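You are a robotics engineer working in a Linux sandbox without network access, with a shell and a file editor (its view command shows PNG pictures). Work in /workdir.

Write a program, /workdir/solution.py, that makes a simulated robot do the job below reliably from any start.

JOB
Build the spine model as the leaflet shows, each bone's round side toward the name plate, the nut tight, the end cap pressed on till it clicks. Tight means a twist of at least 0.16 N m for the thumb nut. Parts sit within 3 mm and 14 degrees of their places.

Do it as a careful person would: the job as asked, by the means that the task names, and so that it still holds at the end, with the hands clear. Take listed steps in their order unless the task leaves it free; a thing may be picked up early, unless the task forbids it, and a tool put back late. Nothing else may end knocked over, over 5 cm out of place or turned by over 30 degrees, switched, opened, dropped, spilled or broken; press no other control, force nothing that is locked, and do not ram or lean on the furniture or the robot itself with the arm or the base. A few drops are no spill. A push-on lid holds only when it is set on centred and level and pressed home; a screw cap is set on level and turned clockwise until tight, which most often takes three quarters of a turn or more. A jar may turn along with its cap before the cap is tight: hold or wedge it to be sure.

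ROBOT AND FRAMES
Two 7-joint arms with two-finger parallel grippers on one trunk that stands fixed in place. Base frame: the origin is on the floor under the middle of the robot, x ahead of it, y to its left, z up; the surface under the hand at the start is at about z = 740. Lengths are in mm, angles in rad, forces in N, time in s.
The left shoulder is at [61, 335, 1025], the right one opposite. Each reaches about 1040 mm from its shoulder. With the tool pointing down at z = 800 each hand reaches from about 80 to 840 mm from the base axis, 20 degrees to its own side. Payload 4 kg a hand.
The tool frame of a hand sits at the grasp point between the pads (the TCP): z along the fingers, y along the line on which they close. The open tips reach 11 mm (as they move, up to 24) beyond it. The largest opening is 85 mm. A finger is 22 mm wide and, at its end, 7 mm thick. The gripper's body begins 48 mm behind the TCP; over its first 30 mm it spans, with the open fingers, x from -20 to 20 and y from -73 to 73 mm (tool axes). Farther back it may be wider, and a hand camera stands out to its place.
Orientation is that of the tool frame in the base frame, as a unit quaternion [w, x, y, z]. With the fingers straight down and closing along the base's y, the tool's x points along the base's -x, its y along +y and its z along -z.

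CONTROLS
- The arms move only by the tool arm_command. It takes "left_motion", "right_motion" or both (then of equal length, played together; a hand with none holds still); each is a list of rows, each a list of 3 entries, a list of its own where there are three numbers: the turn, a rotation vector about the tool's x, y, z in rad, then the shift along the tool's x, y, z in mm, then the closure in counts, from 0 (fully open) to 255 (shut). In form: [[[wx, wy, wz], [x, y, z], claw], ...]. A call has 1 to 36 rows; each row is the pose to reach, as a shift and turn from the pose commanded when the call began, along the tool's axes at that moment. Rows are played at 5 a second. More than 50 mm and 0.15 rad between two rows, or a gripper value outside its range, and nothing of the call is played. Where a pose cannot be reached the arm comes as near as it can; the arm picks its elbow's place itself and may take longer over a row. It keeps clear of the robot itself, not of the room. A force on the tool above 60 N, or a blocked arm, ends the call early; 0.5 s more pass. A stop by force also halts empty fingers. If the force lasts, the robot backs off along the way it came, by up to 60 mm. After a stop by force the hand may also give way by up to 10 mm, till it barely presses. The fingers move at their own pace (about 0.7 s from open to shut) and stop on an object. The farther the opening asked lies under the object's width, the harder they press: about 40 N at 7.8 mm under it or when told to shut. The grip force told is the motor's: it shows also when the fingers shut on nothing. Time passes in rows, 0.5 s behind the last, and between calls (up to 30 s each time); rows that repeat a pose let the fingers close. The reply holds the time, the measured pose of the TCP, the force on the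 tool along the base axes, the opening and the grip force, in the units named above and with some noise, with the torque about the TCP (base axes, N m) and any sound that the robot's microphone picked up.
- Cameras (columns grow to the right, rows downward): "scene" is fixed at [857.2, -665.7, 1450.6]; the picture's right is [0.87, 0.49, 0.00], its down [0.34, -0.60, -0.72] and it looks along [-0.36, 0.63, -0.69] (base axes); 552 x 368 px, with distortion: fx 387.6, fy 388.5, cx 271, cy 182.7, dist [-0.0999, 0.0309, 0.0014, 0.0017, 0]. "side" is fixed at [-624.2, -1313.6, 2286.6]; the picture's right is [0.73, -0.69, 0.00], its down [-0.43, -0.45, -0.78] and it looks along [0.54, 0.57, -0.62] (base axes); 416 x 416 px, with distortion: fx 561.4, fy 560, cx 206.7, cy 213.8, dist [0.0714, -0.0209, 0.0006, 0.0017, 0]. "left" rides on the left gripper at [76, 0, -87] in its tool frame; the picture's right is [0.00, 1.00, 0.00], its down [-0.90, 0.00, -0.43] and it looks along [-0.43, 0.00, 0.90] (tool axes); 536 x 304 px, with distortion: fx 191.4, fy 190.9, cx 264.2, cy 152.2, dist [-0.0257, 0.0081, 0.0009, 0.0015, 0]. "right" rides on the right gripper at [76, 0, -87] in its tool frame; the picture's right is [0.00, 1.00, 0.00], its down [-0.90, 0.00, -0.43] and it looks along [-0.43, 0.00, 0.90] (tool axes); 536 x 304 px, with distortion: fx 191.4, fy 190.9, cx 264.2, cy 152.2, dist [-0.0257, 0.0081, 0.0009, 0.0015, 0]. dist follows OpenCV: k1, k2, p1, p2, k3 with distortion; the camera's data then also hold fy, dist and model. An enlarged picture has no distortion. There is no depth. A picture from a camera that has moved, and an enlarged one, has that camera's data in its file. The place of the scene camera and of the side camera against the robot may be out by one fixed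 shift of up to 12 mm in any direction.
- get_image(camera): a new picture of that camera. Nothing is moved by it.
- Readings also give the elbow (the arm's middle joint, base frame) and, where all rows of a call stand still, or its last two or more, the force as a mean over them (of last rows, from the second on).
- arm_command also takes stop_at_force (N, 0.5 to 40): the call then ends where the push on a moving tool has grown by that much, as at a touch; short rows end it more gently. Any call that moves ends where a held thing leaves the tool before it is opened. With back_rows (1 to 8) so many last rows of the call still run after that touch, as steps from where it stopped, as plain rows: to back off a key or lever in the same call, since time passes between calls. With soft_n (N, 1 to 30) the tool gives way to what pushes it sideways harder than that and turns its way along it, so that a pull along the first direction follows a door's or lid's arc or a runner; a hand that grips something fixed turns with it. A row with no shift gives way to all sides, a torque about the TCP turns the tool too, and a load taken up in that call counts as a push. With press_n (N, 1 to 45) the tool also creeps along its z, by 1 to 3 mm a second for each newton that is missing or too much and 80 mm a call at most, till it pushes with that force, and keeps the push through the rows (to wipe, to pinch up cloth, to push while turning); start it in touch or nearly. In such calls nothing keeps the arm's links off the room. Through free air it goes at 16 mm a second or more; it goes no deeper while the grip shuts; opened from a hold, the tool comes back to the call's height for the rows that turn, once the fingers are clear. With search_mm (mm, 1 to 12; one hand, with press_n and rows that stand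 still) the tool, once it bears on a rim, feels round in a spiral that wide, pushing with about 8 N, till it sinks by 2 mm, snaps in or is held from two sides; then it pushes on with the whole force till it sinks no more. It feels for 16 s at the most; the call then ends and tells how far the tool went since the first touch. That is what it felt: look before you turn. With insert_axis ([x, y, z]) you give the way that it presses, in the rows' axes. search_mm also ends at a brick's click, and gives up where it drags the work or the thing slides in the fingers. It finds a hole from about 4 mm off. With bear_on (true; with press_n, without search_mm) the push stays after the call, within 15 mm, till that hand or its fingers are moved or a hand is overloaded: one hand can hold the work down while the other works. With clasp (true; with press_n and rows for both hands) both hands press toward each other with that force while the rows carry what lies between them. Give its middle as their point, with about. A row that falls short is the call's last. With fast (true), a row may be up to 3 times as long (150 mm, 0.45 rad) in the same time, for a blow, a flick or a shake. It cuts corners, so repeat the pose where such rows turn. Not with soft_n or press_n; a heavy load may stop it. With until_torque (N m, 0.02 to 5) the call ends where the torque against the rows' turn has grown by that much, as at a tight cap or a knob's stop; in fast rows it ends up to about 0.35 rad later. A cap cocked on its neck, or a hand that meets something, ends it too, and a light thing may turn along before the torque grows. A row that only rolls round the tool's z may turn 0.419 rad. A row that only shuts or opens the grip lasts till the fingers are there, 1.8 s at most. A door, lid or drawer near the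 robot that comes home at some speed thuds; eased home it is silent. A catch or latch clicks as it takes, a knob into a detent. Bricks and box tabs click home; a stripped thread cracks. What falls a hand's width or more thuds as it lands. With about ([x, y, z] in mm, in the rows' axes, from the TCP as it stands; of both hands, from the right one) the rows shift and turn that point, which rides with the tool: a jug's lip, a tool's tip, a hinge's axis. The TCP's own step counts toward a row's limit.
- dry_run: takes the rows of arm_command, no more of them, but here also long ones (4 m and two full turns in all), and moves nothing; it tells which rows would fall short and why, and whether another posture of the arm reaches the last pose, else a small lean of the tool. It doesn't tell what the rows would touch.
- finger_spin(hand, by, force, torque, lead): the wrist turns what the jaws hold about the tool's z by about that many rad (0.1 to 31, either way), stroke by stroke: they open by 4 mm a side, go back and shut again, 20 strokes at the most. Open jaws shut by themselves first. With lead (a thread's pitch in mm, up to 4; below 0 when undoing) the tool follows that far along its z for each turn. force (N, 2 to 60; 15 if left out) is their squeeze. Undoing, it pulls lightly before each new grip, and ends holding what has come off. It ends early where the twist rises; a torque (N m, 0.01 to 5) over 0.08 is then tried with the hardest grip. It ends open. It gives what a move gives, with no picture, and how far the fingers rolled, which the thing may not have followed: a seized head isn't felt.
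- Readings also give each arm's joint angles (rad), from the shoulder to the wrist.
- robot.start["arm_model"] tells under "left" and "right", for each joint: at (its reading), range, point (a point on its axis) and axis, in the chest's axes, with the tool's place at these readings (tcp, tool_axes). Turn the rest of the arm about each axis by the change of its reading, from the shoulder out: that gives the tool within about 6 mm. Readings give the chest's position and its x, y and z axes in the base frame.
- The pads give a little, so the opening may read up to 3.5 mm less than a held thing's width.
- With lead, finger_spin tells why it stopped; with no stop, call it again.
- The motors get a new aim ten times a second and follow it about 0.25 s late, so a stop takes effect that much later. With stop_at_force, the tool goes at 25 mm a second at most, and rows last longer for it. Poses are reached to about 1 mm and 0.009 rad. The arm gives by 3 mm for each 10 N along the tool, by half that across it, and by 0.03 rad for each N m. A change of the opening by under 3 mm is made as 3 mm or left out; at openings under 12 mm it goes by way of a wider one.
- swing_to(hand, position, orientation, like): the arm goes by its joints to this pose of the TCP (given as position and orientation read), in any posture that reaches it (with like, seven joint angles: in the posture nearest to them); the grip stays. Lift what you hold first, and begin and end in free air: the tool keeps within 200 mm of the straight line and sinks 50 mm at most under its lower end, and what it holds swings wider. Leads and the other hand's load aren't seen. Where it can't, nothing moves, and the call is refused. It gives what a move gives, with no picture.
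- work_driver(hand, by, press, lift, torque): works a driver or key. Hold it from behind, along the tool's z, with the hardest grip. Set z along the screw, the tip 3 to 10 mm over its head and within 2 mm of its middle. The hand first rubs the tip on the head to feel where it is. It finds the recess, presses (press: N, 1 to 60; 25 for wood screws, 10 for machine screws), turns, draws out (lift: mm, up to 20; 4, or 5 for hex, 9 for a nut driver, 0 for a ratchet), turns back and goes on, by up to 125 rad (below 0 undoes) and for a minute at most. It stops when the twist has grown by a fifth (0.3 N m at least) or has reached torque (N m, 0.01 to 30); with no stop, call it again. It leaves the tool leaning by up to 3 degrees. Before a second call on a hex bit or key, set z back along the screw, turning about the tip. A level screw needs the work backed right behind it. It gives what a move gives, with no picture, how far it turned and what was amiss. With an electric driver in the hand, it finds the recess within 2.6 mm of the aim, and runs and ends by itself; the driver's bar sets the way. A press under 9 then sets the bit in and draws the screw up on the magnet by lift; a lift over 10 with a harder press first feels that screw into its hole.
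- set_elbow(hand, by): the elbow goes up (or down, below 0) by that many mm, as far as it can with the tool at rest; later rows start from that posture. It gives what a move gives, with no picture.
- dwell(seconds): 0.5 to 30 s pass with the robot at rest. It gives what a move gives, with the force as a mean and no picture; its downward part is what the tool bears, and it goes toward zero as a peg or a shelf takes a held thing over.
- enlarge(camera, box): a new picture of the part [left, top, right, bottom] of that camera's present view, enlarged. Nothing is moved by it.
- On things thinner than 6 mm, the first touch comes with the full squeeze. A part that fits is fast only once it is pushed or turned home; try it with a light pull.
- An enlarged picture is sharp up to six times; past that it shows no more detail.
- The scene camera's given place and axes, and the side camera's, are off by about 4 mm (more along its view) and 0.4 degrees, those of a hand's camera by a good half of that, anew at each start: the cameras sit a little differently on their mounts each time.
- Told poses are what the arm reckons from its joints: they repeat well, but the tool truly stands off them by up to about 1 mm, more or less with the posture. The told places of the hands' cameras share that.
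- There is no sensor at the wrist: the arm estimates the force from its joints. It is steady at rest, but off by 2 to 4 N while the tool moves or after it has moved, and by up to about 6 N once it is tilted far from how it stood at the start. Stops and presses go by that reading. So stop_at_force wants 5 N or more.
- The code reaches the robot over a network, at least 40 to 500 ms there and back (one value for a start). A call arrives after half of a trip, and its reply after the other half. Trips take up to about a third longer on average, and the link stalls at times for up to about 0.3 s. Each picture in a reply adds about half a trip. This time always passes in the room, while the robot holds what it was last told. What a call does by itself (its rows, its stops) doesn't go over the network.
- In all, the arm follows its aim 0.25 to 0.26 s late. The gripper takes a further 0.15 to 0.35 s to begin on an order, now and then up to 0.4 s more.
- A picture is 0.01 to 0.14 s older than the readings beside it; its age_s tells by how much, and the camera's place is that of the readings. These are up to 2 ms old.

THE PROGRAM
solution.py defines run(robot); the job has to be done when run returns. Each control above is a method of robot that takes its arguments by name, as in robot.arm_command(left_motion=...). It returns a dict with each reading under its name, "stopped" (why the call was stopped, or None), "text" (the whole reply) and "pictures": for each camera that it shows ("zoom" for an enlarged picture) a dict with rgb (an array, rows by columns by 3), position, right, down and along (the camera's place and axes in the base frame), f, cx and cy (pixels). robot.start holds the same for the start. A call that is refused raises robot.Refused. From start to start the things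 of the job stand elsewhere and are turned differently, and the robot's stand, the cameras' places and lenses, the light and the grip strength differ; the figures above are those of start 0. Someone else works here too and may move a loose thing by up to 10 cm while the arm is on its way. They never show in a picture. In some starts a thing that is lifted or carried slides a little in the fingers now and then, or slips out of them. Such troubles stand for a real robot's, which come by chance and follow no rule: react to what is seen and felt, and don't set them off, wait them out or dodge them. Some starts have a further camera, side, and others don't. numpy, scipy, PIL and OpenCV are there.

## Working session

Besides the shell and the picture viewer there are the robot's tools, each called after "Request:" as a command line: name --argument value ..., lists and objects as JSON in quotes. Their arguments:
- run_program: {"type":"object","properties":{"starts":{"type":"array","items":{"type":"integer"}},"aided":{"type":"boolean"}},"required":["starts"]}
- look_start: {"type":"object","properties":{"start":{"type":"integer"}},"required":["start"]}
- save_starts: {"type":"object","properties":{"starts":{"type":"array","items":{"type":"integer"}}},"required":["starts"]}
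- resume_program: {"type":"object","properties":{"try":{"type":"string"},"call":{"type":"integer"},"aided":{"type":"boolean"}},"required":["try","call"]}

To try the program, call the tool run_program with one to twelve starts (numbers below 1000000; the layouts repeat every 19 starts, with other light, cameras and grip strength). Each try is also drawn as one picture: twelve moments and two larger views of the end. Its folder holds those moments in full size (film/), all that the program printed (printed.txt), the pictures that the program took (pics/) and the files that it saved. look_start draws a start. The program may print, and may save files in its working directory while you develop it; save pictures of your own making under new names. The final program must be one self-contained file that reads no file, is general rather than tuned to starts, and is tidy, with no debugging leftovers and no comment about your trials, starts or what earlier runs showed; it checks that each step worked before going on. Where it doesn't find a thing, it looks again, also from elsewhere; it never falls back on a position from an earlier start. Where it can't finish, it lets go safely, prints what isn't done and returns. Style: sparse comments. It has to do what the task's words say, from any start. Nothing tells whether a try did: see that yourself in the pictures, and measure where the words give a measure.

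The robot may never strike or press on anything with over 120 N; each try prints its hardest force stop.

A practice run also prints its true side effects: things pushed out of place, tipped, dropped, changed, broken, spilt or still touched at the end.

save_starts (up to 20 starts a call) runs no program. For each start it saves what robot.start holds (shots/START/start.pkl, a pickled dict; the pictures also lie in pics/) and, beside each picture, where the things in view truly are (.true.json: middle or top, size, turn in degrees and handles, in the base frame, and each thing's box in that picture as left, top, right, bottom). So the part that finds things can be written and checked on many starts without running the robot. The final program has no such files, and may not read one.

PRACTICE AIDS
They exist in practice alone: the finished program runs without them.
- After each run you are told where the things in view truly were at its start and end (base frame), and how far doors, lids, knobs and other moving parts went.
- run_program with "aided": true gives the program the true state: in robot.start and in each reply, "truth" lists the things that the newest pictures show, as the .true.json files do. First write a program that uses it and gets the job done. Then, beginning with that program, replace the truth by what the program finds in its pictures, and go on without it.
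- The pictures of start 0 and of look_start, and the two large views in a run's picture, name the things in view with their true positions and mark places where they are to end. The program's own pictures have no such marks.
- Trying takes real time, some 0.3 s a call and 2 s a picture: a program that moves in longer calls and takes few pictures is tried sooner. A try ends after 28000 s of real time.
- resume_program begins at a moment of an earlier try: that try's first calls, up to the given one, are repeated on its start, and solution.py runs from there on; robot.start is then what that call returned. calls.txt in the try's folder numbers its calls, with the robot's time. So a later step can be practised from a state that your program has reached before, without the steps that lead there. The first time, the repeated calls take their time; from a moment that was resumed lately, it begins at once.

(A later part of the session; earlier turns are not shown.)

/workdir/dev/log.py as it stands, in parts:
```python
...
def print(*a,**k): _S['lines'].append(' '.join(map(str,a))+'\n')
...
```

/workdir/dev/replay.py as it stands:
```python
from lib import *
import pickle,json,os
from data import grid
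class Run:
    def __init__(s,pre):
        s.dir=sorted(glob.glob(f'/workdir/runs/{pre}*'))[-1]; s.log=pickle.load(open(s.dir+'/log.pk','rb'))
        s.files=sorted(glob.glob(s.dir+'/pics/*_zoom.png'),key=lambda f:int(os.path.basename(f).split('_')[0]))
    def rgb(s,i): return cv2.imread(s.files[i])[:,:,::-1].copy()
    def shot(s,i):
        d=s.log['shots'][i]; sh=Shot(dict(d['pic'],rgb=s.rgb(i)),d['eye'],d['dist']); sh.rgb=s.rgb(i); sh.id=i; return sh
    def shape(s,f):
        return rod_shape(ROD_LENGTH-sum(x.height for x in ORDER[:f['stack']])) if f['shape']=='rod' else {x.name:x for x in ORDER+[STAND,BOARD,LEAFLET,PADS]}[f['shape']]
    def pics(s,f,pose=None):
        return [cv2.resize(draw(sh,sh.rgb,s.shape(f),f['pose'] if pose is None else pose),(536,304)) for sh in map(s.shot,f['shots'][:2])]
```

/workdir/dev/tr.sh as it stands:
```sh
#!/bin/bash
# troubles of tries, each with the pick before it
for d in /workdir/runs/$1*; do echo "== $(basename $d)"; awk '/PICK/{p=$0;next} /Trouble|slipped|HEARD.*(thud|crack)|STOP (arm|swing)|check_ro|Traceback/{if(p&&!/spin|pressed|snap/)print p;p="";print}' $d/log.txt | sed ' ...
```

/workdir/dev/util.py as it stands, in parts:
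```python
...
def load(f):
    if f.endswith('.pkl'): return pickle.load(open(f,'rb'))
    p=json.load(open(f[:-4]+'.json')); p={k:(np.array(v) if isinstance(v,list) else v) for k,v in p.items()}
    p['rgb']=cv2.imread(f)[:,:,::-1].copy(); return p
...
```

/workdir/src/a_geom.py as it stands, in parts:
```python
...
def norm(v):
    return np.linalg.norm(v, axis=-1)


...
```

Request:
run_program --starts '[112,113,114,115,116,117,118,119,120,121,122,123]'

```text
start 112: the program ran to its end; ended at 1117 s after 583 calls; force stops 0; side effects: none; picture: runs/040_start112/film.png
truly, at the start (base frame, mm): sacrum middle [750.0, -141.0, 780.0], turned 13.0 degrees; spinal disc middle [445.0, -39.0, 750.0], turned 150.0 degrees; red-tipped vertebra middle [679.0, 200.0, 764.0], turned 5.0 degrees; spinal disc middle [462.0, -204.0, 753.0], turned -131.0 degrees; yellow-tipped vertebra middle [739.0, -279.0, 764.0], turned -137.0 degrees; spinal disc middle [465.0, -281.0, 753.0], turned -56.0 degrees; green-tipped vertebra middle [408.0, 177.0, 755.0], turned 116.0 degrees; spinal disc middle [565.0, -118.0, 753.0], turned -94.0 degrees; blue-tipped vertebra middle [476.0, 311.0, 764.0], turned -58.0 degrees; spinal disc middle [565.0, -200.0, 753.0], turned -81.0 degrees; purple-tipped vertebra middle [665.0, 321.0, 764.0], turned 12.0 degrees; spinal disc middle [565.0, -282.0, 753.0], turned -90.0 degrees; steel collar middle [711.0, 92.0, 753.0], turned -154.0 degrees; thumb nut middle [662.0, -35.0, 755.0], turned -162.0 degrees; end cap middle [733.0, -10.0, 757.0], turned 54.0 degrees; spine stand middle [560.0, 17.0, 892.0], turned -90.0 degrees
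truly, at the end (base frame, mm): sacrum middle [559.0, 17.0, 794.0], turned -90.0 degrees; spinal disc middle [552.0, 17.0, 997.0], turned -89.0 degrees; red-tipped vertebra middle [575.0, 17.0, 847.0], turned -89.0 degrees; spinal disc middle [552.0, 17.0, 827.0], turned -90.0 degrees; yellow-tipped vertebra middle [576.0, 17.0, 881.0], turned -89.0 degrees; spinal disc middle [552.0, 17.0, 861.0], turned 92.0 degrees; green-tipped vertebra middle [575.0, 18.0, 915.0], turned -89.0 degrees; spinal disc middle [552.0, 17.0, 895.0], turned -89.0 degrees; blue-tipped vertebra middle [576.0, 17.0, 949.0], turned -90.0 degrees; spinal disc middle [552.0, 17.0, 929.0], turned -89.0 degrees; purple-tipped vertebra middle [576.0, 18.0, 982.0], turned -89.0 degrees; spinal disc middle [552.0, 17.0, 963.0], turned -89.0 degrees; steel collar middle [552.0, 17.0, 1006.0], turned -151.0 degrees; thumb nut middle [552.0, 17.0, 1018.0], turned 178.0 degrees; end cap middle [552.0, 17.0, 1035.0], turned 86.0 degrees
calls 583 cpu 105 troubles 0 | The spine model is built.

start 113: the program ran to its end; ended at 1630 s after 792 calls; force stops 0; side effects: none; picture: runs/040_start113/film.png
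truly, at the start (base frame, mm): sacrum middle [727.0, -237.0, 780.0], turned -82.0 degrees; spinal disc middle [456.0, -174.0, 744.0], turned -165.0 degrees; red-tipped vertebra middle [748.0, 42.0, 764.0], turned -162.0 degrees; spinal disc middle [545.0, -300.0, 753.0], turned -97.0 degrees; yellow-tipped vertebra middle [720.0, -409.0, 764.0], turned -97.0 degrees; spinal disc middle [451.0, -314.0, 744.0], turned -47.0 degrees; green-tipped vertebra middle [494.0, 75.0, 759.0], turned 10.0 degrees; spinal disc middle [615.0, -218.0, 753.0], turned -94.0 degrees; blue-tipped vertebra middle [473.0, -66.0, 759.0], turned -86.0 degrees; spinal disc middle [548.0, -383.0, 753.0], turned -128.0 degrees; purple-tipped vertebra middle [696.0, 191.0, 764.0], turned -9.0 degrees; spinal disc middle [552.0, -489.0, 744.0], turned 118.0 degrees; steel collar middle [726.0, -120.0, 753.0], turned 26.0 degrees; thumb nut middle [807.0, -195.0, 755.0], turned -116.0 degrees; end cap middle [721.0, -78.0, 757.0], turned -23.0 degrees; spine stand middle [610.0, -83.0, 892.0], turned -90.0 degrees
truly, at the end (base frame, mm): sacrum middle [609.0, -82.0, 794.0], turned -90.0 degrees; spinal disc middle [602.0, -83.0, 861.0], turned 90.0 degrees; red-tipped vertebra middle [625.0, -83.0, 847.0], turned -90.0 degrees; spinal disc middle [602.0, -83.0, 997.0], turned -90.0 degrees; yellow-tipped vertebra middle [625.0, -82.0, 881.0], turned -89.0 degrees; spinal disc middle [602.0, -83.0, 963.0], turned 88.0 degrees; green-tipped vertebra middle [625.0, -83.0, 915.0], turned -90.0 degrees; spinal disc middle [602.0, -82.0, 827.0], turned -91.0 degrees; blue-tipped vertebra middle [625.0, -83.0, 949.0], turned -90.0 degrees; spinal disc middle [602.0, -83.0, 895.0], turned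 -90.0 degrees; purple-tipped vertebra middle [626.0, -83.0, 982.0], turned -90.0 degrees; spinal disc middle [602.0, -83.0, 929.0], turned -90.0 degrees; steel collar middle [602.0, -83.0, 1006.0], turned 26.0 degrees; thumb nut middle [602.0, -83.0, 1018.0], turned -86.0 degrees; end cap middle [602.0, -83.0, 1035.0], turned -24.0 degrees
calls 792 cpu 136 troubles 2 | The spine model is built.

start 114: the program ran to its end; ended at 1358 s after 679 calls; force stops 0; side effects: none; picture: runs/040_start114/film.png
truly, at the start (base frame, mm): sacrum middle [689.0, -113.0, 780.0], turned -104.0 degrees; spinal disc middle [346.0, -101.0, 744.0], turned -173.0 degrees; red-tipped vertebra middle [711.0, 190.0, 764.0], turned 22.0 degrees; spinal disc middle [392.0, -204.0, 744.0], turned 44.0 degrees; yellow-tipped vertebra middle [752.0, -263.0, 764.0], turned -99.0 degrees; spinal disc middle [451.0, -281.0, 750.0], turned -83.0 degrees; green-tipped vertebra middle [573.0, 159.0, 764.0], turned 180.0 degrees; spinal disc middle [443.0, 23.0, 749.0], turned 121.0 degrees; blue-tipped vertebra middle [436.0, 171.0, 755.0], turned -28.0 degrees; spinal disc middle [521.0, -222.0, 753.0], turned -80.0 degrees; purple-tipped vertebra middle [636.0, 351.0, 764.0], turned -90.0 degrees; spinal disc middle [552.0, -293.0, 753.0], turned -62.0 degrees; steel collar middle [756.0, -161.0, 753.0], turned -145.0 degrees; thumb nut middle [731.0, 39.0, 755.0], turned 15.0 degrees; end cap middle [735.0, 83.0, 757.0], turned 32.0 degrees; spine stand middle [560.0, 17.0, 892.0], turned -90.0 degrees
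truly, at the end (base frame, mm): sacrum middle [559.0, 18.0, 794.0], turned -89.0 degrees; spinal disc middle [552.0, 17.0, 895.0], turned -90.0 degrees; red-tipped vertebra middle [575.0, 17.0, 847.0], turned -90.0 degrees; spinal disc middle [552.0, 17.0, 861.0], turned 90.0 degrees; yellow-tipped vertebra middle [576.0, 17.0, 881.0], turned -90.0 degrees; spinal disc middle [552.0, 17.0, 997.0], turned -89.0 degrees; green-tipped vertebra middle [575.0, 17.0, 915.0], turned -90.0 degrees; spinal disc middle [552.0, 17.0, 963.0], turned 90.0 degrees; blue-tipped vertebra middle [576.0, 17.0, 949.0], turned -90.0 degrees; spinal disc middle [552.0, 17.0, 827.0], turned -90.0 degrees; purple-tipped vertebra middle [576.0, 17.0, 982.0], turned -90.0 degrees; spinal disc middle [552.0, 18.0, 929.0], turned -90.0 degrees; steel collar middle [552.0, 17.0, 1006.0], turned -115.0 degrees; thumb nut middle [552.0, 17.0, 1018.0], turned 14.0 degrees; end cap middle [552.0, 17.0, 1035.0], turned 62.0 degrees
calls 679 cpu 133 troubles 2 | The spine model is built.

start 115: the program ran to its end; ended at 1219 s after 611 calls; force stops 0; side effects: none; picture: runs/040_start115/film.png
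truly, at the start (base frame, mm): sacrum middle [716.0, -257.0, 780.0], turned 172.0 degrees; spinal disc middle [458.0, 48.0, 753.0], turned -51.0 degrees; red-tipped vertebra middle [688.0, 142.0, 764.0], turned 83.0 degrees; spinal disc middle [495.0, -418.0, 753.0], turned 159.0 degrees; yellow-tipped vertebra middle [678.0, -365.0, 764.0], turned -83.0 degrees; spinal disc middle [308.0, -364.0, 744.0], turned -25.0 degrees; green-tipped vertebra middle [344.0, 132.0, 755.0], turned 144.0 degrees; spinal disc middle [441.0, -127.0, 744.0], turned 67.0 degrees; blue-tipped vertebra middle [334.0, -157.0, 755.0], turned 135.0 degrees; spinal disc middle [533.0, -304.0, 753.0], turned -105.0 degrees; purple-tipped vertebra middle [652.0, 245.0, 764.0], turned 85.0 degrees; spinal disc middle [569.0, -410.0, 753.0], turned 67.0 degrees; steel collar middle [666.0, -31.0, 753.0], turned 149.0 degrees; thumb nut middle [738.0, -40.0, 755.0], turned -39.0 degrees; end cap middle [693.0, -98.0, 757.0], turned -101.0 degrees; spine stand middle [560.0, -83.0, 892.0], turned -90.0 degrees
truly, at the end (base frame, mm): sacrum middle [559.0, -82.0, 794.0], turned -90.0 degrees; spinal disc middle [552.0, -83.0, 997.0], turned -90.0 degrees; red-tipped vertebra middle [575.0, -82.0, 847.0], turned -90.0 degrees; spinal disc middle [552.0, -83.0, 895.0], turned -91.0 degrees; yellow-tipped vertebra middle [575.0, -83.0, 881.0], turned -90.0 degrees; spinal disc middle [552.0, -83.0, 963.0], turned 90.0 degrees; green-tipped vertebra middle [575.0, -83.0, 915.0], turned -90.0 degrees; spinal disc middle [552.0, -83.0, 861.0], turned 90.0 degrees; blue-tipped vertebra middle [575.0, -83.0, 948.0], turned -90.0 degrees; spinal disc middle [552.0, -83.0, 827.0], turned -90.0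 degrees; purple-tipped vertebra middle [576.0, -83.0, 982.0], turned -90.0 degrees; spinal disc middle [552.0, -83.0, 929.0], turned -90.0 degrees; steel collar middle [552.0, -83.0, 1006.0], turned 141.0 degrees; thumb nut middle [552.0, -83.0, 1018.0], turned -39.0 degrees; end cap middle [552.0, -83.0, 1035.0], turned -101.0 degrees
calls 611 cpu 115 troubles 1 | The spine model is built.

start 116: the program ran to its end; ended at 1795 s after 890 calls; force stops 0; side effects: none; picture: runs/040_start116/film.png
truly, at the start (base frame, mm): sacrum middle [677.0, -237.0, 780.0], turned -82.0 degrees; spinal disc middle [580.0, 33.0, 753.0], turned -92.0 degrees; red-tipped vertebra middle [722.0, 46.0, 764.0], turned 129.0 degrees; spinal disc middle [433.0, -304.0, 744.0], turned 173.0 degrees; yellow-tipped vertebra middle [707.0, -375.0, 764.0], turned 121.0 degrees; spinal disc middle [336.0, -418.0, 744.0], turned -109.0 degrees; green-tipped vertebra middle [449.0, 189.0, 761.0], turned 179.0 degrees; spinal disc middle [558.0, -204.0, 753.0], turned 130.0 degrees; blue-tipped vertebra middle [398.0, 92.0, 755.0], turned 93.0 degrees; spinal disc middle [565.0, -300.0, 753.0], turned -81.0 degrees; purple-tipped vertebra middle [681.0, 220.0, 764.0], turned 176.0 degrees; spinal disc middle [549.0, -399.0, 753.0], turned 56.0 degrees; steel collar middle [695.0, -51.0, 753.0], turned 147.0 degrees; thumb nut middle [754.0, -196.0, 755.0], turned 107.0 degrees; end cap middle [752.0, -69.0, 757.0], turned 147.0 degrees; spine stand middle [560.0, -83.0, 892.0], turned -90.0 degrees
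truly, at the end (base frame, mm): sacrum middle [560.0, -83.0, 794.0], turned -90.0 degrees; spinal disc middle [552.0, -83.0, 827.0], turned -90.0 degrees; red-tipped vertebra middle [575.0, -83.0, 847.0], turned -90.0 degrees; spinal disc middle [552.0, -83.0, 861.0], turned 90.0 degrees; yellow-tipped vertebra middle [981.0, -161.0, 755.0], turned -78.0 degrees; spinal disc middle [336.0, -418.0, 744.0], turned -109.0 degrees; green-tipped vertebra middle [449.0, 189.0, 761.0], turned 179.0 degrees; spinal disc middle [558.0, -204.0, 753.0], turned 130.0 degrees; blue-tipped vertebra middle [398.0, 92.0, 755.0], turned 93.0 degrees; spinal disc middle [565.0, -300.0, 753.0], turned -81.0 degrees; purple-tipped vertebra middle [681.0, 220.0, 764.0], turned 176.0 degrees; spinal disc middle [549.0, -399.0, 753.0], turned 56.0 degrees; steel collar middle [695.0, -51.0, 753.0], turned 147.0 degrees; thumb nut middle [754.0, -196.0, 755.0], turned 107.0 degrees; end cap middle [752.0, -69.0, 757.0], turned 147.0 degrees
calls 890 cpu 765 troubles 13 | The end cap has not clicked.

start 117: the program ran to its end; ended at 1680 s after 730 calls; force stops 0; side effects: none; picture: runs/040_start117/film.png
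truly, at the start (base frame, mm): sacrum middle [750.0, -174.0, 780.0], turned -139.0 degrees; spinal disc middle [455.0, -124.0, 744.0], turned -68.0 degrees; red-tipped vertebra middle [728.0, 125.0, 764.0], turned -96.0 degrees; spinal disc middle [399.0, -248.0, 744.0], turned 153.0 degrees; yellow-tipped vertebra middle [691.0, -350.0, 764.0], turned 80.0 degrees; spinal disc middle [529.0, -366.0, 753.0], turned 22.0 degrees; green-tipped vertebra middle [415.0, 252.0, 755.0], turned -177.0 degrees; spinal disc middle [643.0, -149.0, 753.0], turned -154.0 degrees; blue-tipped vertebra middle [455.0, 46.0, 755.0], turned 163.0 degrees; spinal disc middle [615.0, -250.0, 753.0], turned -81.0 degrees; purple-tipped vertebra middle [773.0, 236.0, 764.0], turned 0.0 degrees; spinal disc middle [615.0, -332.0, 753.0], turned -90.0 degrees; steel collar middle [799.0, -19.0, 753.0], turned 176.0 degrees; thumb nut middle [774.0, -66.0, 755.0], turned 93.0 degrees; end cap middle [720.0, -77.0, 757.0], turned 63.0 degrees; spine stand middle [610.0, -33.0, 892.0], turned -90.0 degrees
truly, at the end (base frame, mm): sacrum middle [609.0, -33.0, 794.0], turned -90.0 degrees; spinal disc middle [602.0, -33.0, 827.0], turned -91.0 degrees; red-tipped vertebra middle [625.0, -33.0, 847.0], turned -91.0 degrees; spinal disc middle [602.0, -33.0, 861.0], turned 90.0 degrees; yellow-tipped vertebra middle [625.0, -33.0, 881.0], turned -90.0 degrees; spinal disc middle [602.0, -33.0, 895.0], turned 90.0 degrees; green-tipped vertebra middle [626.0, -33.0, 915.0], turned -90.0 degrees; spinal disc middle [602.0, -33.0, 929.0], turned -90.0 degrees; blue-tipped vertebra middle [625.0, -33.0, 949.0], turned -90.0 degrees; spinal disc middle [602.0, -33.0, 963.0], turned -90.0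 degrees; purple-tipped vertebra middle [625.0, -33.0, 982.0], turned -90.0 degrees; spinal disc middle [602.0, -33.0, 997.0], turned -90.0 degrees; steel collar middle [602.0, -33.0, 1006.0], turned -155.0 degrees; thumb nut middle [602.0, -33.0, 1018.0], turned 125.0 degrees; end cap middle [602.0, -33.0, 1035.0], turned 124.0 degrees
calls 730 cpu 132 troubles 2 | The spine model is built.

start 118: the program ran to its end; ended at 1229 s after 619 calls; force stops 0; side effects: none; picture: runs/040_start118/film.png
truly, at the start (base frame, mm): sacrum middle [787.0, -292.0, 780.0], turned -44.0 degrees; spinal disc middle [466.0, 35.0, 744.0], turned 166.0 degrees; red-tipped vertebra middle [758.0, 20.0, 764.0], turned -165.0 degrees; spinal disc middle [560.0, -353.0, 753.0], turned 157.0 degrees; yellow-tipped vertebra middle [667.0, -458.0, 764.0], turned -112.0 degrees; spinal disc middle [375.0, -428.0, 744.0], turned 40.0 degrees; green-tipped vertebra middle [596.0, 87.0, 764.0], turned 72.0 degrees; spinal disc middle [506.0, -258.0, 752.0], turned 40.0 degrees; blue-tipped vertebra middle [454.0, 171.0, 755.0], turned 76.0 degrees; spinal disc middle [554.0, -425.0, 753.0], turned -86.0 degrees; purple-tipped vertebra middle [755.0, 149.0, 764.0], turned -177.0 degrees; spinal disc middle [569.0, -560.0, 744.0], turned -22.0 degrees; steel collar middle [754.0, -124.0, 753.0], turned 158.0 degrees; thumb nut middle [799.0, -158.0, 755.0], turned 17.0 degrees; end cap middle [721.0, -163.0, 757.0], turned -31.0 degrees; spine stand middle [610.0, -133.0, 892.0], turned -90.0 degrees
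truly, at the end (base frame, mm): sacrum middle [610.0, -132.0, 794.0], turned -91.0 degrees; spinal disc middle [602.0, -132.0, 861.0], turned 90.0 degrees; red-tipped vertebra middle [625.0, -133.0, 847.0], turned -90.0 degrees; spinal disc middle [602.0, -132.0, 963.0], turned 90.0 degrees; yellow-tipped vertebra middle [626.0, -132.0, 881.0], turned -90.0 degrees; spinal disc middle [602.0, -132.0, 827.0], turned 89.0 degrees; green-tipped vertebra middle [625.0, -132.0, 915.0], turned -90.0 degrees; spinal disc middle [602.0, -133.0, 997.0], turned 90.0 degrees; blue-tipped vertebra middle [626.0, -132.0, 949.0], turned -90.0 degrees; spinal disc middle [603.0, -132.0, 895.0], turned 90.0 degrees; purple-tipped vertebra middle [626.0, -132.0, 982.0], turned -90.0 degrees; spinal disc middle [602.0, -133.0, 929.0], turned 90.0 degrees; steel collar middle [602.0, -133.0, 1006.0], turned 155.0 degrees; thumb nut middle [602.0, -133.0, 1018.0], turned 46.0 degrees; end cap middle [602.0, -133.0, 1035.0], turned -31.0 degrees
calls 619 cpu 117 troubles 0 | The spine model is built.

start 119: the program ran to its end; ended at 1237 s after 623 calls; force stops 0; side effects: none; picture: runs/040_start119/film.png
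truly, at the start (base frame, mm): sacrum middle [687.0, -160.0, 780.0], turned -57.0 degrees; spinal disc middle [463.0, -120.0, 753.0], turned 168.0 degrees; red-tipped vertebra middle [678.0, 175.0, 764.0], turned -96.0 degrees; spinal disc middle [495.0, -200.0, 753.0], turned -97.0 degrees; yellow-tipped vertebra middle [707.0, -287.0, 764.0], turned -170.0 degrees; spinal disc middle [303.0, -319.0, 744.0], turned -103.0 degrees; green-tipped vertebra middle [473.0, 313.0, 764.0], turned 180.0 degrees; spinal disc middle [409.0, 30.0, 744.0], turned 77.0 degrees; blue-tipped vertebra middle [538.0, 165.0, 764.0], turned 33.0 degrees; spinal disc middle [565.0, -200.0, 753.0], turned -81.0 degrees; purple-tipped vertebra middle [655.0, 319.0, 764.0], turned -69.0 degrees; spinal disc middle [551.0, -264.0, 753.0], turned 20.0 degrees; steel collar middle [758.0, 86.0, 753.0], turned 15.0 degrees; thumb nut middle [744.0, -33.0, 755.0], turned 130.0 degrees; end cap middle [740.0, 46.0, 757.0], turned -139.0 degrees; spine stand middle [560.0, 17.0, 892.0], turned -90.0 degrees
truly, at the end (base frame, mm): sacrum middle [559.0, 17.0, 794.0], turned -89.0 degrees; spinal disc middle [552.0, 17.0, 827.0], turned 91.0 degrees; red-tipped vertebra middle [575.0, 17.0, 847.0], turned -89.0 degrees; spinal disc middle [552.0, 17.0, 895.0], turned -90.0 degrees; yellow-tipped vertebra middle [575.0, 17.0, 881.0], turned -90.0 degrees; spinal disc middle [552.0, 17.0, 997.0], turned -90.0 degrees; green-tipped vertebra middle [575.0, 17.0, 915.0], turned -89.0 degrees; spinal disc middle [552.0, 17.0, 929.0], turned 91.0 degrees; blue-tipped vertebra middle [575.0, 17.0, 949.0], turned -89.0 degrees; spinal disc middle [552.0, 17.0, 963.0], turned -89.0 degrees; purple-tipped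 vertebra middle [575.0, 17.0, 982.0], turned -90.0 degrees; spinal disc middle [552.0, 17.0, 861.0], turned 91.0 degrees; steel collar middle [552.0, 17.0, 1006.0], turned -8.0 degrees; thumb nut middle [552.0, 17.0, 1018.0], turned 102.0 degrees; end cap middle [552.0, 17.0, 1035.0], turned -168.0 degrees
calls 623 cpu 117 troubles 0 | The spine model is built.

start 120: the program ran to its end; ended at 1977 s after 876 calls; force stops 0; side effects: none; picture: runs/040_start120/film.png
truly, at the start (base frame, mm): sacrum middle [653.0, -134.0, 780.0], turned 75.0 degrees; spinal disc middle [408.0, 86.0, 744.0], turned -13.0 degrees; red-tipped vertebra middle [707.0, 196.0, 764.0], turned 82.0 degrees; spinal disc middle [501.0, -282.0, 753.0], turned 1.0 degrees; yellow-tipped vertebra middle [683.0, -261.0, 764.0], turned 159.0 degrees; spinal disc middle [346.0, -287.0, 744.0], turned 12.0 degrees; green-tipped vertebra middle [528.0, 282.0, 764.0], turned -1.0 degrees; spinal disc middle [418.0, -9.0, 744.0], turned 35.0 degrees; blue-tipped vertebra middle [569.0, 172.0, 764.0], turned 166.0 degrees; spinal disc middle [565.0, -200.0, 753.0], turned -81.0 degrees; purple-tipped vertebra middle [718.0, 321.0, 764.0], turned 171.0 degrees; spinal disc middle [565.0, -282.0, 753.0], turned -90.0 degrees; steel collar middle [685.0, 52.0, 753.0], turned -36.0 degrees; thumb nut middle [753.0, 7.0, 755.0], turned 131.0 degrees; end cap middle [757.0, -153.0, 757.0], turned -102.0 degrees; spine stand middle [560.0, 17.0, 892.0], turned -90.0 degrees
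truly, at the end (base frame, mm): sacrum middle [559.0, 18.0, 794.0], turned -90.0 degrees; spinal disc middle [552.0, 18.0, 827.0], turned 90.0 degrees; red-tipped vertebra middle [576.0, 18.0, 847.0], turned -90.0 degrees; spinal disc middle [552.0, 17.0, 963.0], turned 93.0 degrees; yellow-tipped vertebra middle [575.0, 17.0, 881.0], turned -90.0 degrees; spinal disc middle [552.0, 17.0, 861.0], turned 90.0 degrees; green-tipped vertebra middle [575.0, 17.0, 915.0], turned -90.0 degrees; spinal disc middle [552.0, 17.0, 895.0], turned 90.0 degrees; blue-tipped vertebra middle [575.0, 18.0, 949.0], turned -90.0 degrees; spinal disc middle [552.0, 18.0, 929.0], turned -90.0 degrees; purple-tipped vertebra middle [576.0, 17.0, 982.0], turned -90.0 degrees; spinal disc middle [552.0, 18.0, 997.0], turned -90.0 degrees; steel collar middle [552.0, 18.0, 1006.0], turned -43.0 degrees; thumb nut middle [552.0, 17.0, 1018.0], turned 105.0 degrees; end cap middle [552.0, 17.0, 1035.0], turned 94.0 degrees
calls 876 cpu 202 troubles 4 | The spine model is built.

start 121: the program ran to its end; ended at 1608 s after 769 calls; force stops 0; side effects: none; picture: runs/040_start121/film.png
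truly, at the start (base frame, mm): sacrum middle [715.0, -86.0, 780.0], turned 112.0 degrees; spinal disc middle [356.0, 1.0, 744.0], turned 147.0 degrees; red-tipped vertebra middle [723.0, 215.0, 764.0], turned 162.0 degrees; spinal disc middle [497.0, -170.0, 753.0], turned 2.0 degrees; yellow-tipped vertebra middle [739.0, -214.0, 764.0], turned -81.0 degrees; spinal disc middle [377.0, -198.0, 744.0], turned -4.0 degrees; green-tipped vertebra middle [529.0, 277.0, 764.0], turned -75.0 degrees; spinal disc middle [424.0, 78.0, 744.0], turned -60.0 degrees; blue-tipped vertebra middle [398.0, 198.0, 755.0], turned 86.0 degrees; spinal disc middle [565.0, -150.0, 753.0], turned -81.0 degrees; purple-tipped vertebra middle [689.0, 394.0, 764.0], turned 102.0 degrees; spinal disc middle [518.0, -248.0, 753.0], turned -127.0 degrees; steel collar middle [665.0, 27.0, 753.0], turned 79.0 degrees; thumb nut middle [678.0, 116.0, 755.0], turned 38.0 degrees; end cap middle [748.0, 31.0, 757.0], turned -31.0 degrees; spine stand middle [560.0, 67.0, 892.0], turned -90.0 degrees
truly, at the end (base frame, mm): sacrum middle [559.0, 67.0, 794.0], turned -88.0 degrees; spinal disc middle [552.0, 67.0, 963.0], turned 90.0 degrees; red-tipped vertebra middle [575.0, 67.0, 847.0], turned -90.0 degrees; spinal disc middle [552.0, 67.0, 827.0], turned -89.0 degrees; yellow-tipped vertebra middle [575.0, 67.0, 881.0], turned -89.0 degrees; spinal disc middle [552.0, 67.0, 895.0], turned 90.0 degrees; green-tipped vertebra middle [576.0, 67.0, 915.0], turned -89.0 degrees; spinal disc middle [552.0, 67.0, 929.0], turned -89.0 degrees; blue-tipped vertebra middle [575.0, 66.0, 949.0], turned -91.0 degrees; spinal disc middle [552.0, 67.0, 997.0], turned -90.0 degrees; purple-tipped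 vertebra middle [575.0, 67.0, 982.0], turned -90.0 degrees; spinal disc middle [552.0, 67.0, 861.0], turned -90.0 degrees; steel collar middle [552.0, 67.0, 1006.0], turned 97.0 degrees; thumb nut middle [552.0, 67.0, 1018.0], turned 39.0 degrees; end cap middle [552.0, 67.0, 1035.0], turned -22.0 degrees
calls 769 cpu 144 troubles 3 | The spine model is built.

start 122: the program ran to its end; ended at 1217 s after 614 calls; force stops 0; side effects: none; picture: runs/040_start122/film.png
truly, at the start (base frame, mm): sacrum middle [677.0, -137.0, 780.0], turned -82.0 degrees; spinal disc middle [495.0, -101.0, 753.0], turned 119.0 degrees; red-tipped vertebra middle [703.0, 162.0, 764.0], turned -170.0 degrees; spinal disc middle [390.0, -206.0, 744.0], turned -109.0 degrees; yellow-tipped vertebra middle [670.0, -299.0, 764.0], turned -96.0 degrees; spinal disc middle [469.0, -272.0, 753.0], turned -122.0 degrees; green-tipped vertebra middle [367.0, 197.0, 755.0], turned 87.0 degrees; spinal disc middle [565.0, -118.0, 753.0], turned -94.0 degrees; blue-tipped vertebra middle [572.0, 264.0, 764.0], turned 101.0 degrees; spinal disc middle [565.0, -200.0, 753.0], turned -81.0 degrees; purple-tipped vertebra middle [683.0, 292.0, 764.0], turned -79.0 degrees; spinal disc middle [530.0, -417.0, 744.0], turned -141.0 degrees; steel collar middle [741.0, 62.0, 753.0], turned 87.0 degrees; thumb nut middle [767.0, -82.0, 752.0], turned 120.0 degrees; end cap middle [749.0, 16.0, 757.0], turned -177.0 degrees; spine stand middle [560.0, 17.0, 892.0], turned -90.0 degrees
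truly, at the end (base frame, mm): sacrum middle [560.0, 17.0, 794.0], turned -90.0 degrees; spinal disc middle [552.0, 18.0, 963.0], turned 89.0 degrees; red-tipped vertebra middle [575.0, 17.0, 847.0], turned -91.0 degrees; spinal disc middle [552.0, 17.0, 861.0], turned -91.0 degrees; yellow-tipped vertebra middle [576.0, 17.0, 881.0], turned -91.0 degrees; spinal disc middle [552.0, 17.0, 895.0], turned -90.0 degrees; green-tipped vertebra middle [576.0, 17.0, 915.0], turned -91.0 degrees; spinal disc middle [552.0, 17.0, 827.0], turned -90.0 degrees; blue-tipped vertebra middle [576.0, 17.0, 949.0], turned -91.0 degrees; spinal disc middle [552.0, 17.0, 997.0], turned -90.0 degrees; purple-tipped vertebra middle [576.0, 17.0, 982.0], turned -90.0 degrees; spinal disc middle [552.0, 17.0, 929.0], turned -91.0 degrees; steel collar middle [552.0, 17.0, 1006.0], turned 82.0 degrees; thumb nut middle [552.0, 17.0, 1018.0], turned 158.0 degrees; end cap middle [552.0, 17.0, 1035.0], turned -179.0 degrees
calls 614 cpu 157 troubles 1 | The spine model is built.

start 123: the program ran to its end; ended at 1369 s after 696 calls; force stops 0; side effects: none; picture: runs/040_start123/film.png
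truly, at the start (base frame, mm): sacrum middle [677.0, -187.0, 780.0], turned -82.0 degrees; spinal disc middle [396.0, -97.0, 744.0], turned 97.0 degrees; red-tipped vertebra middle [734.0, 151.0, 764.0], turned -4.0 degrees; spinal disc middle [393.0, -256.0, 744.0], turned 143.0 degrees; yellow-tipped vertebra middle [673.0, -328.0, 764.0], turned -163.0 degrees; spinal disc middle [430.0, -367.0, 744.0], turned -4.0 degrees; green-tipped vertebra middle [426.0, 57.0, 755.0], turned 0.0 degrees; spinal disc middle [531.0, -164.0, 753.0], turned 153.0 degrees; blue-tipped vertebra middle [540.0, 218.0, 764.0], turned 20.0 degrees; spinal disc middle [571.0, -277.0, 753.0], turned 49.0 degrees; purple-tipped vertebra middle [678.0, 261.0, 764.0], turned -80.0 degrees; spinal disc middle [559.0, -459.0, 744.0], turned 134.0 degrees; steel collar middle [704.0, -23.0, 753.0], turned -41.0 degrees; thumb nut middle [743.0, -141.0, 755.0], turned -126.0 degrees; end cap middle [772.0, 14.0, 747.0], turned 92.0 degrees; spine stand middle [560.0, -33.0, 892.0], turned -90.0 degrees
truly, at the end (base frame, mm): sacrum middle [560.0, -32.0, 794.0], turned -90.0 degrees; spinal disc middle [552.0, -33.0, 827.0], turned 90.0 degrees; red-tipped vertebra middle [575.0, -32.0, 847.0], turned -90.0 degrees; spinal disc middle [552.0, -32.0, 963.0], turned 90.0 degrees; yellow-tipped vertebra middle [575.0, -33.0, 881.0], turned -90.0 degrees; spinal disc middle [552.0, -32.0, 997.0], turned -90.0 degrees; green-tipped vertebra middle [575.0, -33.0, 915.0], turned -90.0 degrees; spinal disc middle [552.0, -33.0, 861.0], turned -90.0 degrees; blue-tipped vertebra middle [575.0, -33.0, 949.0], turned -90.0 degrees; spinal disc middle [552.0, -33.0, 895.0], turned 90.0 degrees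; purple-tipped vertebra middle [576.0, -33.0, 982.0], turned -90.0 degrees; spinal disc middle [552.0, -33.0, 929.0], turned -90.0 degrees; steel collar middle [552.0, -33.0, 1006.0], turned -70.0 degrees; thumb nut middle [552.0, -33.0, 1018.0], turned -125.0 degrees; end cap middle [552.0, -33.0, 1035.0], turned 36.0 degrees
calls 696 cpu 179 troubles 2 | The spine model is built.
```

```bash
cd /workdir; dev/tr.sh 040 130 | grep -v "^\[.*STOP arm_command .*held thing"
```

```text
== 040_start112
== 040_start113
[709|373] PICK disc right pitch 30 w 47.0 at (451.4 -313.9 744.5) lean 0 
The disc slipped out of the fingers.
[830|437] PICK disc right pitch 30 w 47.0 at (448.7 -313.5 744.5) lean 0 
Trouble: the disc was lost at the rod.
[982|522]   check_rod disc 0.61/0.70 d (0.4 0 -0.7) (0 0 179) # 134
[998|530] PICK purple left pitch 15 w 40.4 at (696.8 191 761.5) lean 0 
[1016|538] STOP swing_to stopped (left hand): the held thing left the tool
The purple slipped out of the fingers.
== 040_start114
[894|516] PICK thumb nut right pitch 15 w 29.5 at (731.3 38.6 755.5) lean 0 
Trouble: the thumb nut is not between the fingers.
Trouble: the thumb nut is not where it was seen.
== 040_start115
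[507|275] PICK green left pitch 52 w 46.4 at (343.6 131.6 752.5) lean 0 
Trouble: the left hand cannot get there.
== 040_start116
[371|202] PICK yellow right pitch 15 w 48.6 at (706.9 -374.7 761.5) lean 0 ASIDE
[391|211] STOP swing_to stopped (right hand): the held thing left the tool
[391|211] HEARD thud
The yellow slipped out of the fingers.
Trouble: the yellow is not to be seen.
[595|309]   check_rod yellow 0.09/0.33 d (-4.9 5.4 -6.2) (0 0 1) # 96
[602|315]   check_rod yellow 0.05/0.26 d (1.5 -0.9 4.6) (0 1 164) # 98
[608|321]   check_rod yellow 0.06/0.29 d (-1.1 -1.3 -4.5) (0 0 -171) # 100
      4 Trouble: the yellow is not where it was seen.
Trouble: the yellow is not to be seen.
[1116|568]   check_rod yellow 0.15/0.43 d (-7.1 2.3 -12.4) (-2 3 5) # 210
[1124|574]   check_rod yellow 0.03/0.28 d (3.3 -3.5 -2) (0 -1 -6) # 212
[1130|580]   check_rod yellow 0.02/0.20 d (-1 2.6 3.2) (1 0 168) # 214
      5 Trouble: the yellow is not where it was seen.
Trouble: the yellow is not to be seen.
== 040_start117
[1430|619] PICK end cap right pitch 15 w 14 at (720.4 -77.6 757) lean 0 
Trouble: the end cap is not between the fingers.
Trouble: the end cap is not where it was seen.
== 040_start118
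== 040_start119
== 040_start120
[312|140] PICK red left pitch 15 w 50.8 at (707.1 195.3 761.5) lean 0 ASIDE
The red slipped out of the fingers.
[670|304] PICK yellow left pitch 58 w 48.6 at (689.2 -251.1 761.5) lean 0 
[718|320] STOP swing_to stopped (left hand): the held thing left the tool
[718|320] HEARD thud
The yellow slipped out of the fingers.
[1112|526] PICK disc right pitch 30 w 47.0 at (501 -282.2 753.5) lean 0 
Trouble: the disc was lost at the rod.
[1254|604]   check_rod disc 0.59/0.70 d (-1.8 -0.7 -0.3) (1 -1 -178) # 166
[1761|772] PICK end cap right pitch 15 w 14 at (757.3 -152.5 757) lean 0 
[1786|782] STOP swing_to stopped (right hand): the held thing left the tool
[1786|782] HEARD thud
The end cap slipped out of the fingers.
== 040_start121
[941|505] PICK steel collar left pitch 30 w 22 at (664.1 27.3 753.5) lean 0 
Trouble: the steel collar is not between the fingers.
Trouble: the steel collar is not where it was seen.
[1073|575] PICK steel collar right pitch 15 w 22 at (643.7 -51.4 753.5) lean 0 
The steel collar slipped out of the fingers.
== 040_start122
[363|210] PICK disc left pitch 52 w 47.0 at (469.2 -272.1 753.5) lean 0 
Trouble: the green is not where it was seen.
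== 040_start123
[482|277] PICK green right pitch 30 w 46.4 at (425.7 57.3 752.5) lean 0 
Trouble: the green is not between the fingers.
Trouble: the green is not where it was seen.
```

```bash
cd /workdir && export OMP_NUM_THREADS=1 OPENBLAS_NUM_THREADS=1 && dev/py - <<'E'
from rebuild import *
r=Run('040_start116')
for n,name,k,out in r.log['calls']:
    if 205<=n<=213: print(n,name,out['t'],out['right_position'],np.round(out['right_joint angles'],2).tolist(), np.round(k.get('position',[]),0))
r=Run('040_start115')
for n,name,k,out in r.log['calls']:
    if 276<=n<=296: print(n,name,out['t'],out['left_position'],out['left_contact_force'],np.round(out['left_joint angles'],2).tolist())
E
grep -n -A12 "PICK green.*343.6" runs/040_start115/log.txt | cut -c1-170; grep -E "measured|SURVEY" runs/040_start116/log.txt | tail -14 | cut -c1-200
```

```text
205 arm_command 381.7 [723.9, -364.9, 784.1] [-0.07, 0.96, 0.11, 1.23, -0.36, 0.78, -2.23] []
206 arm_command 383.7 [723.6, -364.8, 773.9] [-0.07, 0.97, 0.11, 1.24, -0.37, 0.76, -2.23] []
208 arm_command 385.8 [723.7, -364.9, 774.4] [-0.08, 0.97, 0.11, 1.24, -0.37, 0.76, -2.23] []
209 arm_command 387.0 [724.2, -364.3, 834.4] [-0.06, 0.89, 0.14, 1.2, -0.35, 0.88, -2.26] []
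210 swing_to 390.6 [694.0, -385.1, 887.7] [-0.09, 0.77, 0.15, 1.27, -0.34, 0.94, -2.23] [ 694. -385.  887.]
211 swing_to 394.3 [907.1, -353.1, 1020.8] [-0.1, 0.8, -0.01, 1.22, -1.1, 0.21, -2.1] [ 907. -353. 1021.]
212 arm_command 395.2 [907.1, -353.0, 1021.0] [-0.1, 0.8, -0.01, 1.22, -1.1, 0.21, -2.1] []
213 arm_command 396.8 [907.1, -353.0, 1021.0] [-0.1, 0.8, -0.01, 1.22, -1.1, 0.21, -2.1] []
276 arm_command 512.9 [384.1, 140.9, 822.9] [-3.4, 2.9, -0.7] [-0.32, 0.96, -0.46, 1.77, 2.72, -1.07, -0.7]
277 swing_to 514.0 [361.2, 156.7, 823.8] [-2.2, 1.4, 0.1] [-0.33, 0.91, -0.41, 1.86, 2.68, -1.04, -0.62]
278 arm_command 516.5 [361.6, 156.4, 773.9] [-2.0, 3.7, 1.1] [-0.31, 1.02, -0.38, 1.84, 2.68, -0.96, -0.56]
279 arm_command 518.5 [362.0, 156.6, 764.3] [-2.2, 1.2, 2.1] [-0.3, 1.04, -0.37, 1.84, 2.68, -0.95, -0.54]
281 arm_command 521.2 [361.8, 156.6, 764.5] [-2.2, 1.2, 2.0] [-0.3, 1.04, -0.37, 1.84, 2.68, -0.95, -0.54]
282 arm_command 522.4 [361.1, 156.3, 823.7] [-3.5, 1.4, -0.3] [-0.32, 0.91, -0.4, 1.86, 2.67, -1.04, -0.61]
283 swing_to 524.6 [299.7, 75.8, 1039.9] [-3.1, 1.0, -0.9] [-0.24, 0.39, -0.52, 1.88, 2.48, -1.36, -0.93]
284 swing_to 527.7 [470.6, -98.5, 1062.3] [-0.4, 2.7, 0.4] [0.16, 0.38, -0.43, 1.82, 2.03, -0.56, -1.22]
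285 swing_to 530.8 [551.9, -132.6, 1101.2] [0.9, 3.4, -0.5] [0.56, 0.37, -0.35, 1.75, 1.57, 0.24, -1.48]
286 swing_to 533.9 [478.4, -53.4, 1088.6] [2.4, 0.4, 0.7] [0.96, 0.35, -0.24, 1.69, 1.13, 1.03, -1.76]
287 swing_to 534.9 [475.5, -32.1, 1072.5] [1.8, 0.7, 1.0] [0.95, 0.33, -0.23, 1.79, 1.17, 0.98, -1.83]
288 arm_command 535.7 [475.4, -32.5, 1072.4] [2.0, 0.7, 0.9] [0.95, 0.33, -0.23, 1.79, 1.17, 0.98, -1.83]
290 arm_command 537.2 [474.7, -132.5, 1072.2] [3.1, 2.1, 1.6] [1.06, 0.52, -0.24, 1.48, 1.13, 1.13, -1.77]
293 arm_command 539.1 [544.4, -83.4, 1073.4] [0.6, 1.1, 1.2] [0.9, 0.49, -0.21, 1.52, 1.14, 0.97, -1.68]
294 arm_command 539.9 [544.3, -83.1, 1064.8] [2.8, 2.5, 0.0] [0.91, 0.5, -0.2, 1.54, 1.16, 0.97, -1.71]
295 arm_command 542.1 [544.6, -83.0, 1050.6] [2.0, 0.6, 1.3] [0.92, 0.52, -0.19, 1.56, 1.18, 0.95, -1.75]
296 arm_command 547.5 [544.7, -82.8, 931.4] [1.5, 2.0, 1.0] [0.98, 0.68, -0.1, 1.71, 1.42, 0.82, -2.13]
92:[507|275] PICK green-tipped vertebra left pitch 52 w 46.4 at (343.6 131.6 752.5) lean 0 
93-[518|280]   pick green- 0.67/0.75 d (0.1 0.2 -0.4) (0 0 0) # 69
94-[522|282]   held 46.8 27.8
95-[537|291]   find_rod rod 0.53/0.65 d (-0.1 -0.8 0) (0 0 0) # 70
96-[537|292]   in_hand green- 0.53/0.75 d (-0.1 0 -0.5) (0 0 0) # 72
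97-[537|292]   in_hand green- 0.54/0.80 d (0.1 0 -1.6) (0 0 0) # 72
98-[550|297]   lowered True (0 0.2 -0.1) F (2.2 2.1 7.3) w 46.8 rod (552.2 -83.2)
99-[553|301]   mount green- 0.38/0.63 d (0.1 0.5 -0.3) (0 0 0) # 73
100-[561|306] SHORT (7.8 16.9 -1) (0.004 0.003 -0.001) F (2 4.2 1.2) q (1.29 1.01 -0.33 1.31 1.32 0.88 -1.91)
101-[562|307] SHORT (7.7 16.8 -0.5) (0.001 0.002 0.001) F (1.9 4 1.1) q (1.3 1 -0.33 1.31 1.32 0.88 -1.91)
102-[562|308] SHORT (7.7 16.8 -0.6) (0.001 0.002 0.001) F (1.9 4.2 1.2) q (1.3 1 -0.33 1.31 1.32 0.88 -1.91)
103-[563|309] SHORT (7.7 16.8 -0.6) (0.001 0.002 0.001) F (2.1 4.1 0.9) q (1.3 1 -0.33 1.31 1.32 0.88 -1.91)
104-Trouble: the left hand cannot get there.
[922|475]   measured False yellow (356.6 -420.6 753.4) (0.06 0.27 0.96) 0.05 # 168
[998|521] SURVEY #190 stand (550.8 -83.6 763) (-0.2) gre(450 187) pur(680 219) blu(397 91) dis(556 -204) dis(563 -300) dis(547 -399) dis(334 -418) thu(749 -197)L34 ste(693 -51)L52 end(748 -71)L130
[1076|560] SURVEY #210 stand (551.7 -83.5 763) (0.1) gre(450 189) blu(397 90) dis(548 -399) pur(680 219) dis(335 -418) dis(564 -300) dis(557 -205) ste(696 -53) thu(753 -196) end(750 -73)L178 yel(489 -
[1148|589]   measured False yellow (489.2 -124.2 795.9) (0.91 0.18 0.36) 0.01 # 216
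[1227|635] SURVEY #238 stand (551.8 -83.7 763) (-0.2) gre(450 188) blu(397 90) pur(680 219) dis(563 -300) dis(334 -418) dis(548 -399) dis(557 -204) ste(695 -52) thu(750 -198)L33 yel(312 -407)L177 end(
[1264|641]   measured False yellow (311.9 -406.8 753.2) (0 0.05 -1) 0.16 # 238
[1344|688] SURVEY #260 stand (551.9 -83.8 763) (-0.2) gre(450 188) pur(680 219) blu(397 91) dis(547 -399) dis(334 -418) dis(564 -300) dis(557 -204) thu(753 -197) ste(694 -52)L50 end(750 -71) yel(566 -
[1385|695]   measured False yellow (566.2 -413.2 764.7) (0.25 0.08 -0.96) 0.0 # 260
[1448|737] SURVEY #282 stand (551.9 -83.5 763) (0) gre(450 188) blu(397 90) pur(680 219) dis(564 -300) dis(548 -399) dis(334 -418) dis(557 -204) ste(694 -51)L36 thu(750 -198)L37 end(750 -68)L130 yel(5
[1485|743]   measured False yellow (588 -298.5 764.3) (0.18 -0.14 -0.97) 0.16 # 282
[1564|790] SURVEY #304 stand (551.3 -84.1 763) (-0.3) gre(450 188) pur(680 219) blu(397 91) dis(563 -300) dis(547 -399) dis(334 -418) dis(557 -204) ste(694 -51) thu(753 -196) yel(574 -191)L175 end(749
[1611|798]   measured False yellow (574.5 -191.1 761.9) (0.05 0.07 -1) 0.05 # 304
[1698|846] SURVEY #326 stand (551.2 -84.1 763) (-0.3) gre(451 187) pur(680 219) blu(397 91) dis(563 -300) dis(556 -204) dis(334 -418) dis(547 -399) ste(694 -52) thu(752 -197) end(753 -71)L88
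[1795|890] SURVEY #346 stand (551.7 -84 763) (-0.6) gre(450 188) blu(397 91) pur(680 219) dis(564 -300) dis(334 -418) dis(557 -204) dis(547 -398) ste(694 -51) thu(753 -196) end(751 -69) yel(588 -298)L
```

View /workdir/runs/040_start116/film.png

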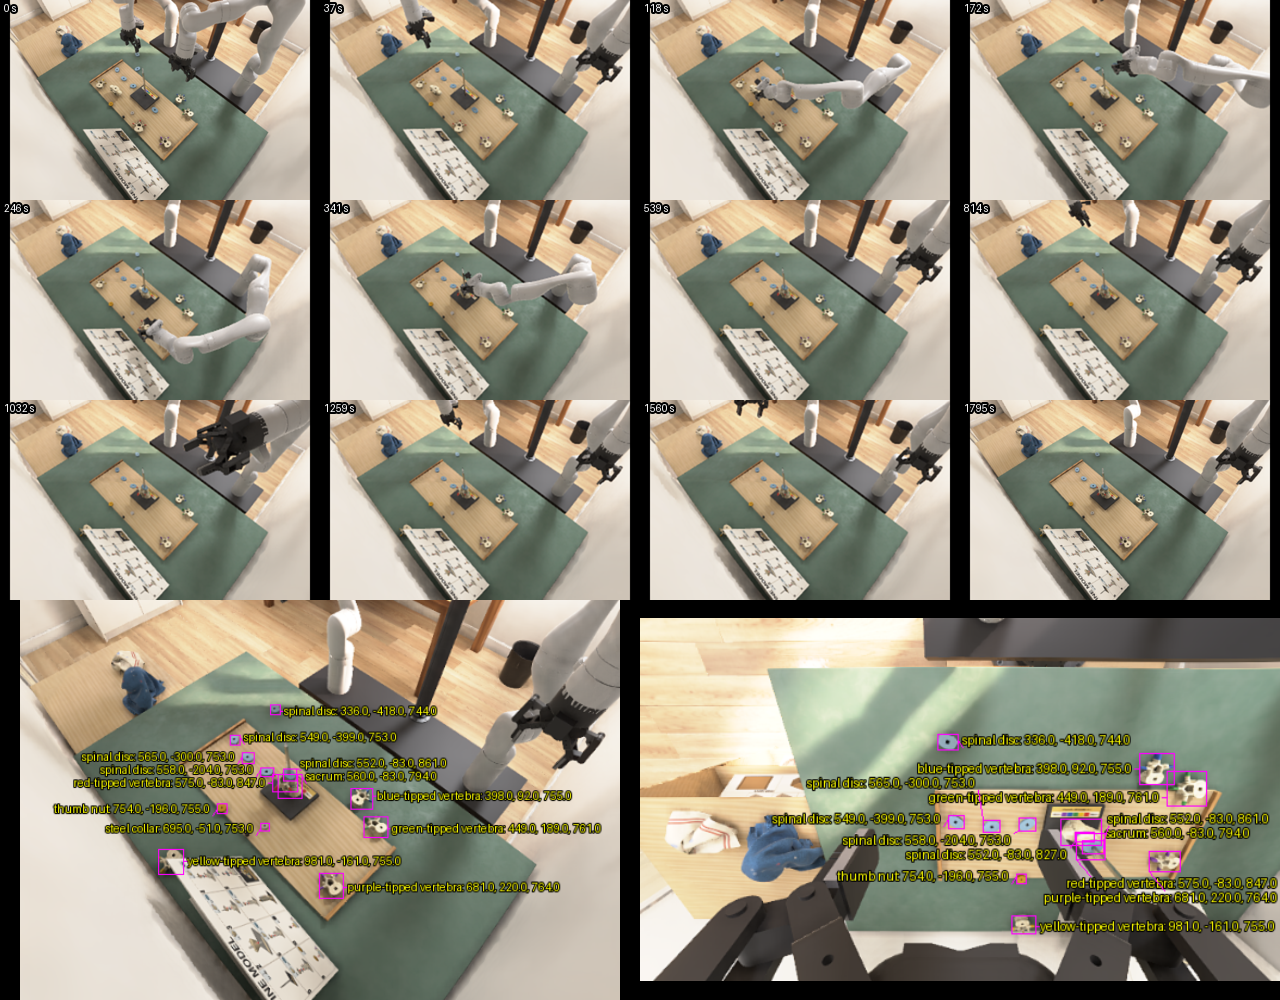

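```bash
cd /workdir && export OMP_NUM_THREADS=1 OPENBLAS_NUM_THREADS=1 && cat > dev/t44.py <<'E'
from rebuild import *
import sys
C=[]
for d in sorted(sum((glob.glob(f'runs/{p}*') for p in sys.argv[1:]),[])):
    r=Run(os.path.basename(d)); cur={}
    for n,name,k,out in r.log['calls']:
        for h in('left','right'):
            held=out[h+'_gripper_force']>5 and out[h+'_grip_width']>5
            if held and name!='finger_spin': cur.setdefault(h,[]).append([*out[h+'_position'],out['t'],name=='swing_to'])
            elif h in cur:
                v=np.array(cur.pop(h))
                if v[:,4].any(): C.append([v[:,0].min(),v[:,0].max(),v[:,1].min(),v[:,1].max(),v[:,2].max(),norm(np.diff(v[:,:3],axis=0)).sum(),v[:,4].sum(),v[-1,2]<800 ])
C=np.array(C); print(len(C),'carries;',int(C[:,7].sum()),'regrips')
for name,m in(('to rod',C[:,7]==0),('regrip',C[:,7]==1)):
    print(name)
    for k,l in enumerate('xmin xmax ymin ymax zmax length swings'.split()): print('  ',l,np.percentile(C[m,k],[0,2,10,50,90,98,100]).round())
E
dev/py dev/t44.py 038 040; python3 - <<'E'
import json,glob
for f in sorted(glob.glob('/workdir/shots/*/pics/*scene.true.json'))[:1]:
    d=json.load(open(f)); d=d if isinstance(d,list) else d.get('things',d)
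    print([t['name'] for t in d])
E
```

```text
381 carries; 30 regrips
to rod
   xmin [170. 307. 374. 478. 540. 651. 694.]
   xmax [425. 543. 545. 656. 756. 802. 879.]
   ymin [-748. -486. -381. -182.  -29.   22.   73.]
   ymax [-364. -144.  -84.   67.  257.  386.  652.]
   zmax [ 863.  866. 1072. 1080. 1144. 1224. 1387.]
   length [ 125.  183.  627.  820. 1244. 1511. 2226.]
   swings [ 1.  1.  1.  3.  5.  6. 10.]
regrip
   xmin [410. 478. 546. 678. 690. 690. 690.]
   xmax [459. 516. 610. 718. 772. 802. 804.]
   ymin [-575. -566. -424.   40.  218.  239.  241.]
   ymax [-426. -409. -310.   87.  244.  272.  276.]
   zmax [ 833.  834.  834.  835.  917. 1096. 1125.]
   length [ 127.  129.  137.  174.  430. 1181. 1922.]
   swings [1. 1. 1. 2. 3. 6. 9.]
['sacrum', 'spinal disc', 'red-tipped vertebra', 'spinal disc', 'yellow-tipped vertebra', 'spinal disc', 'green-tipped vertebra', 'spinal disc', 'blue-tipped vertebra', 'spinal disc', 'purple-tipped vertebra', 'spinal disc', 'steel collar', 'thumb nut', 'end cap', 'spine stand']
```

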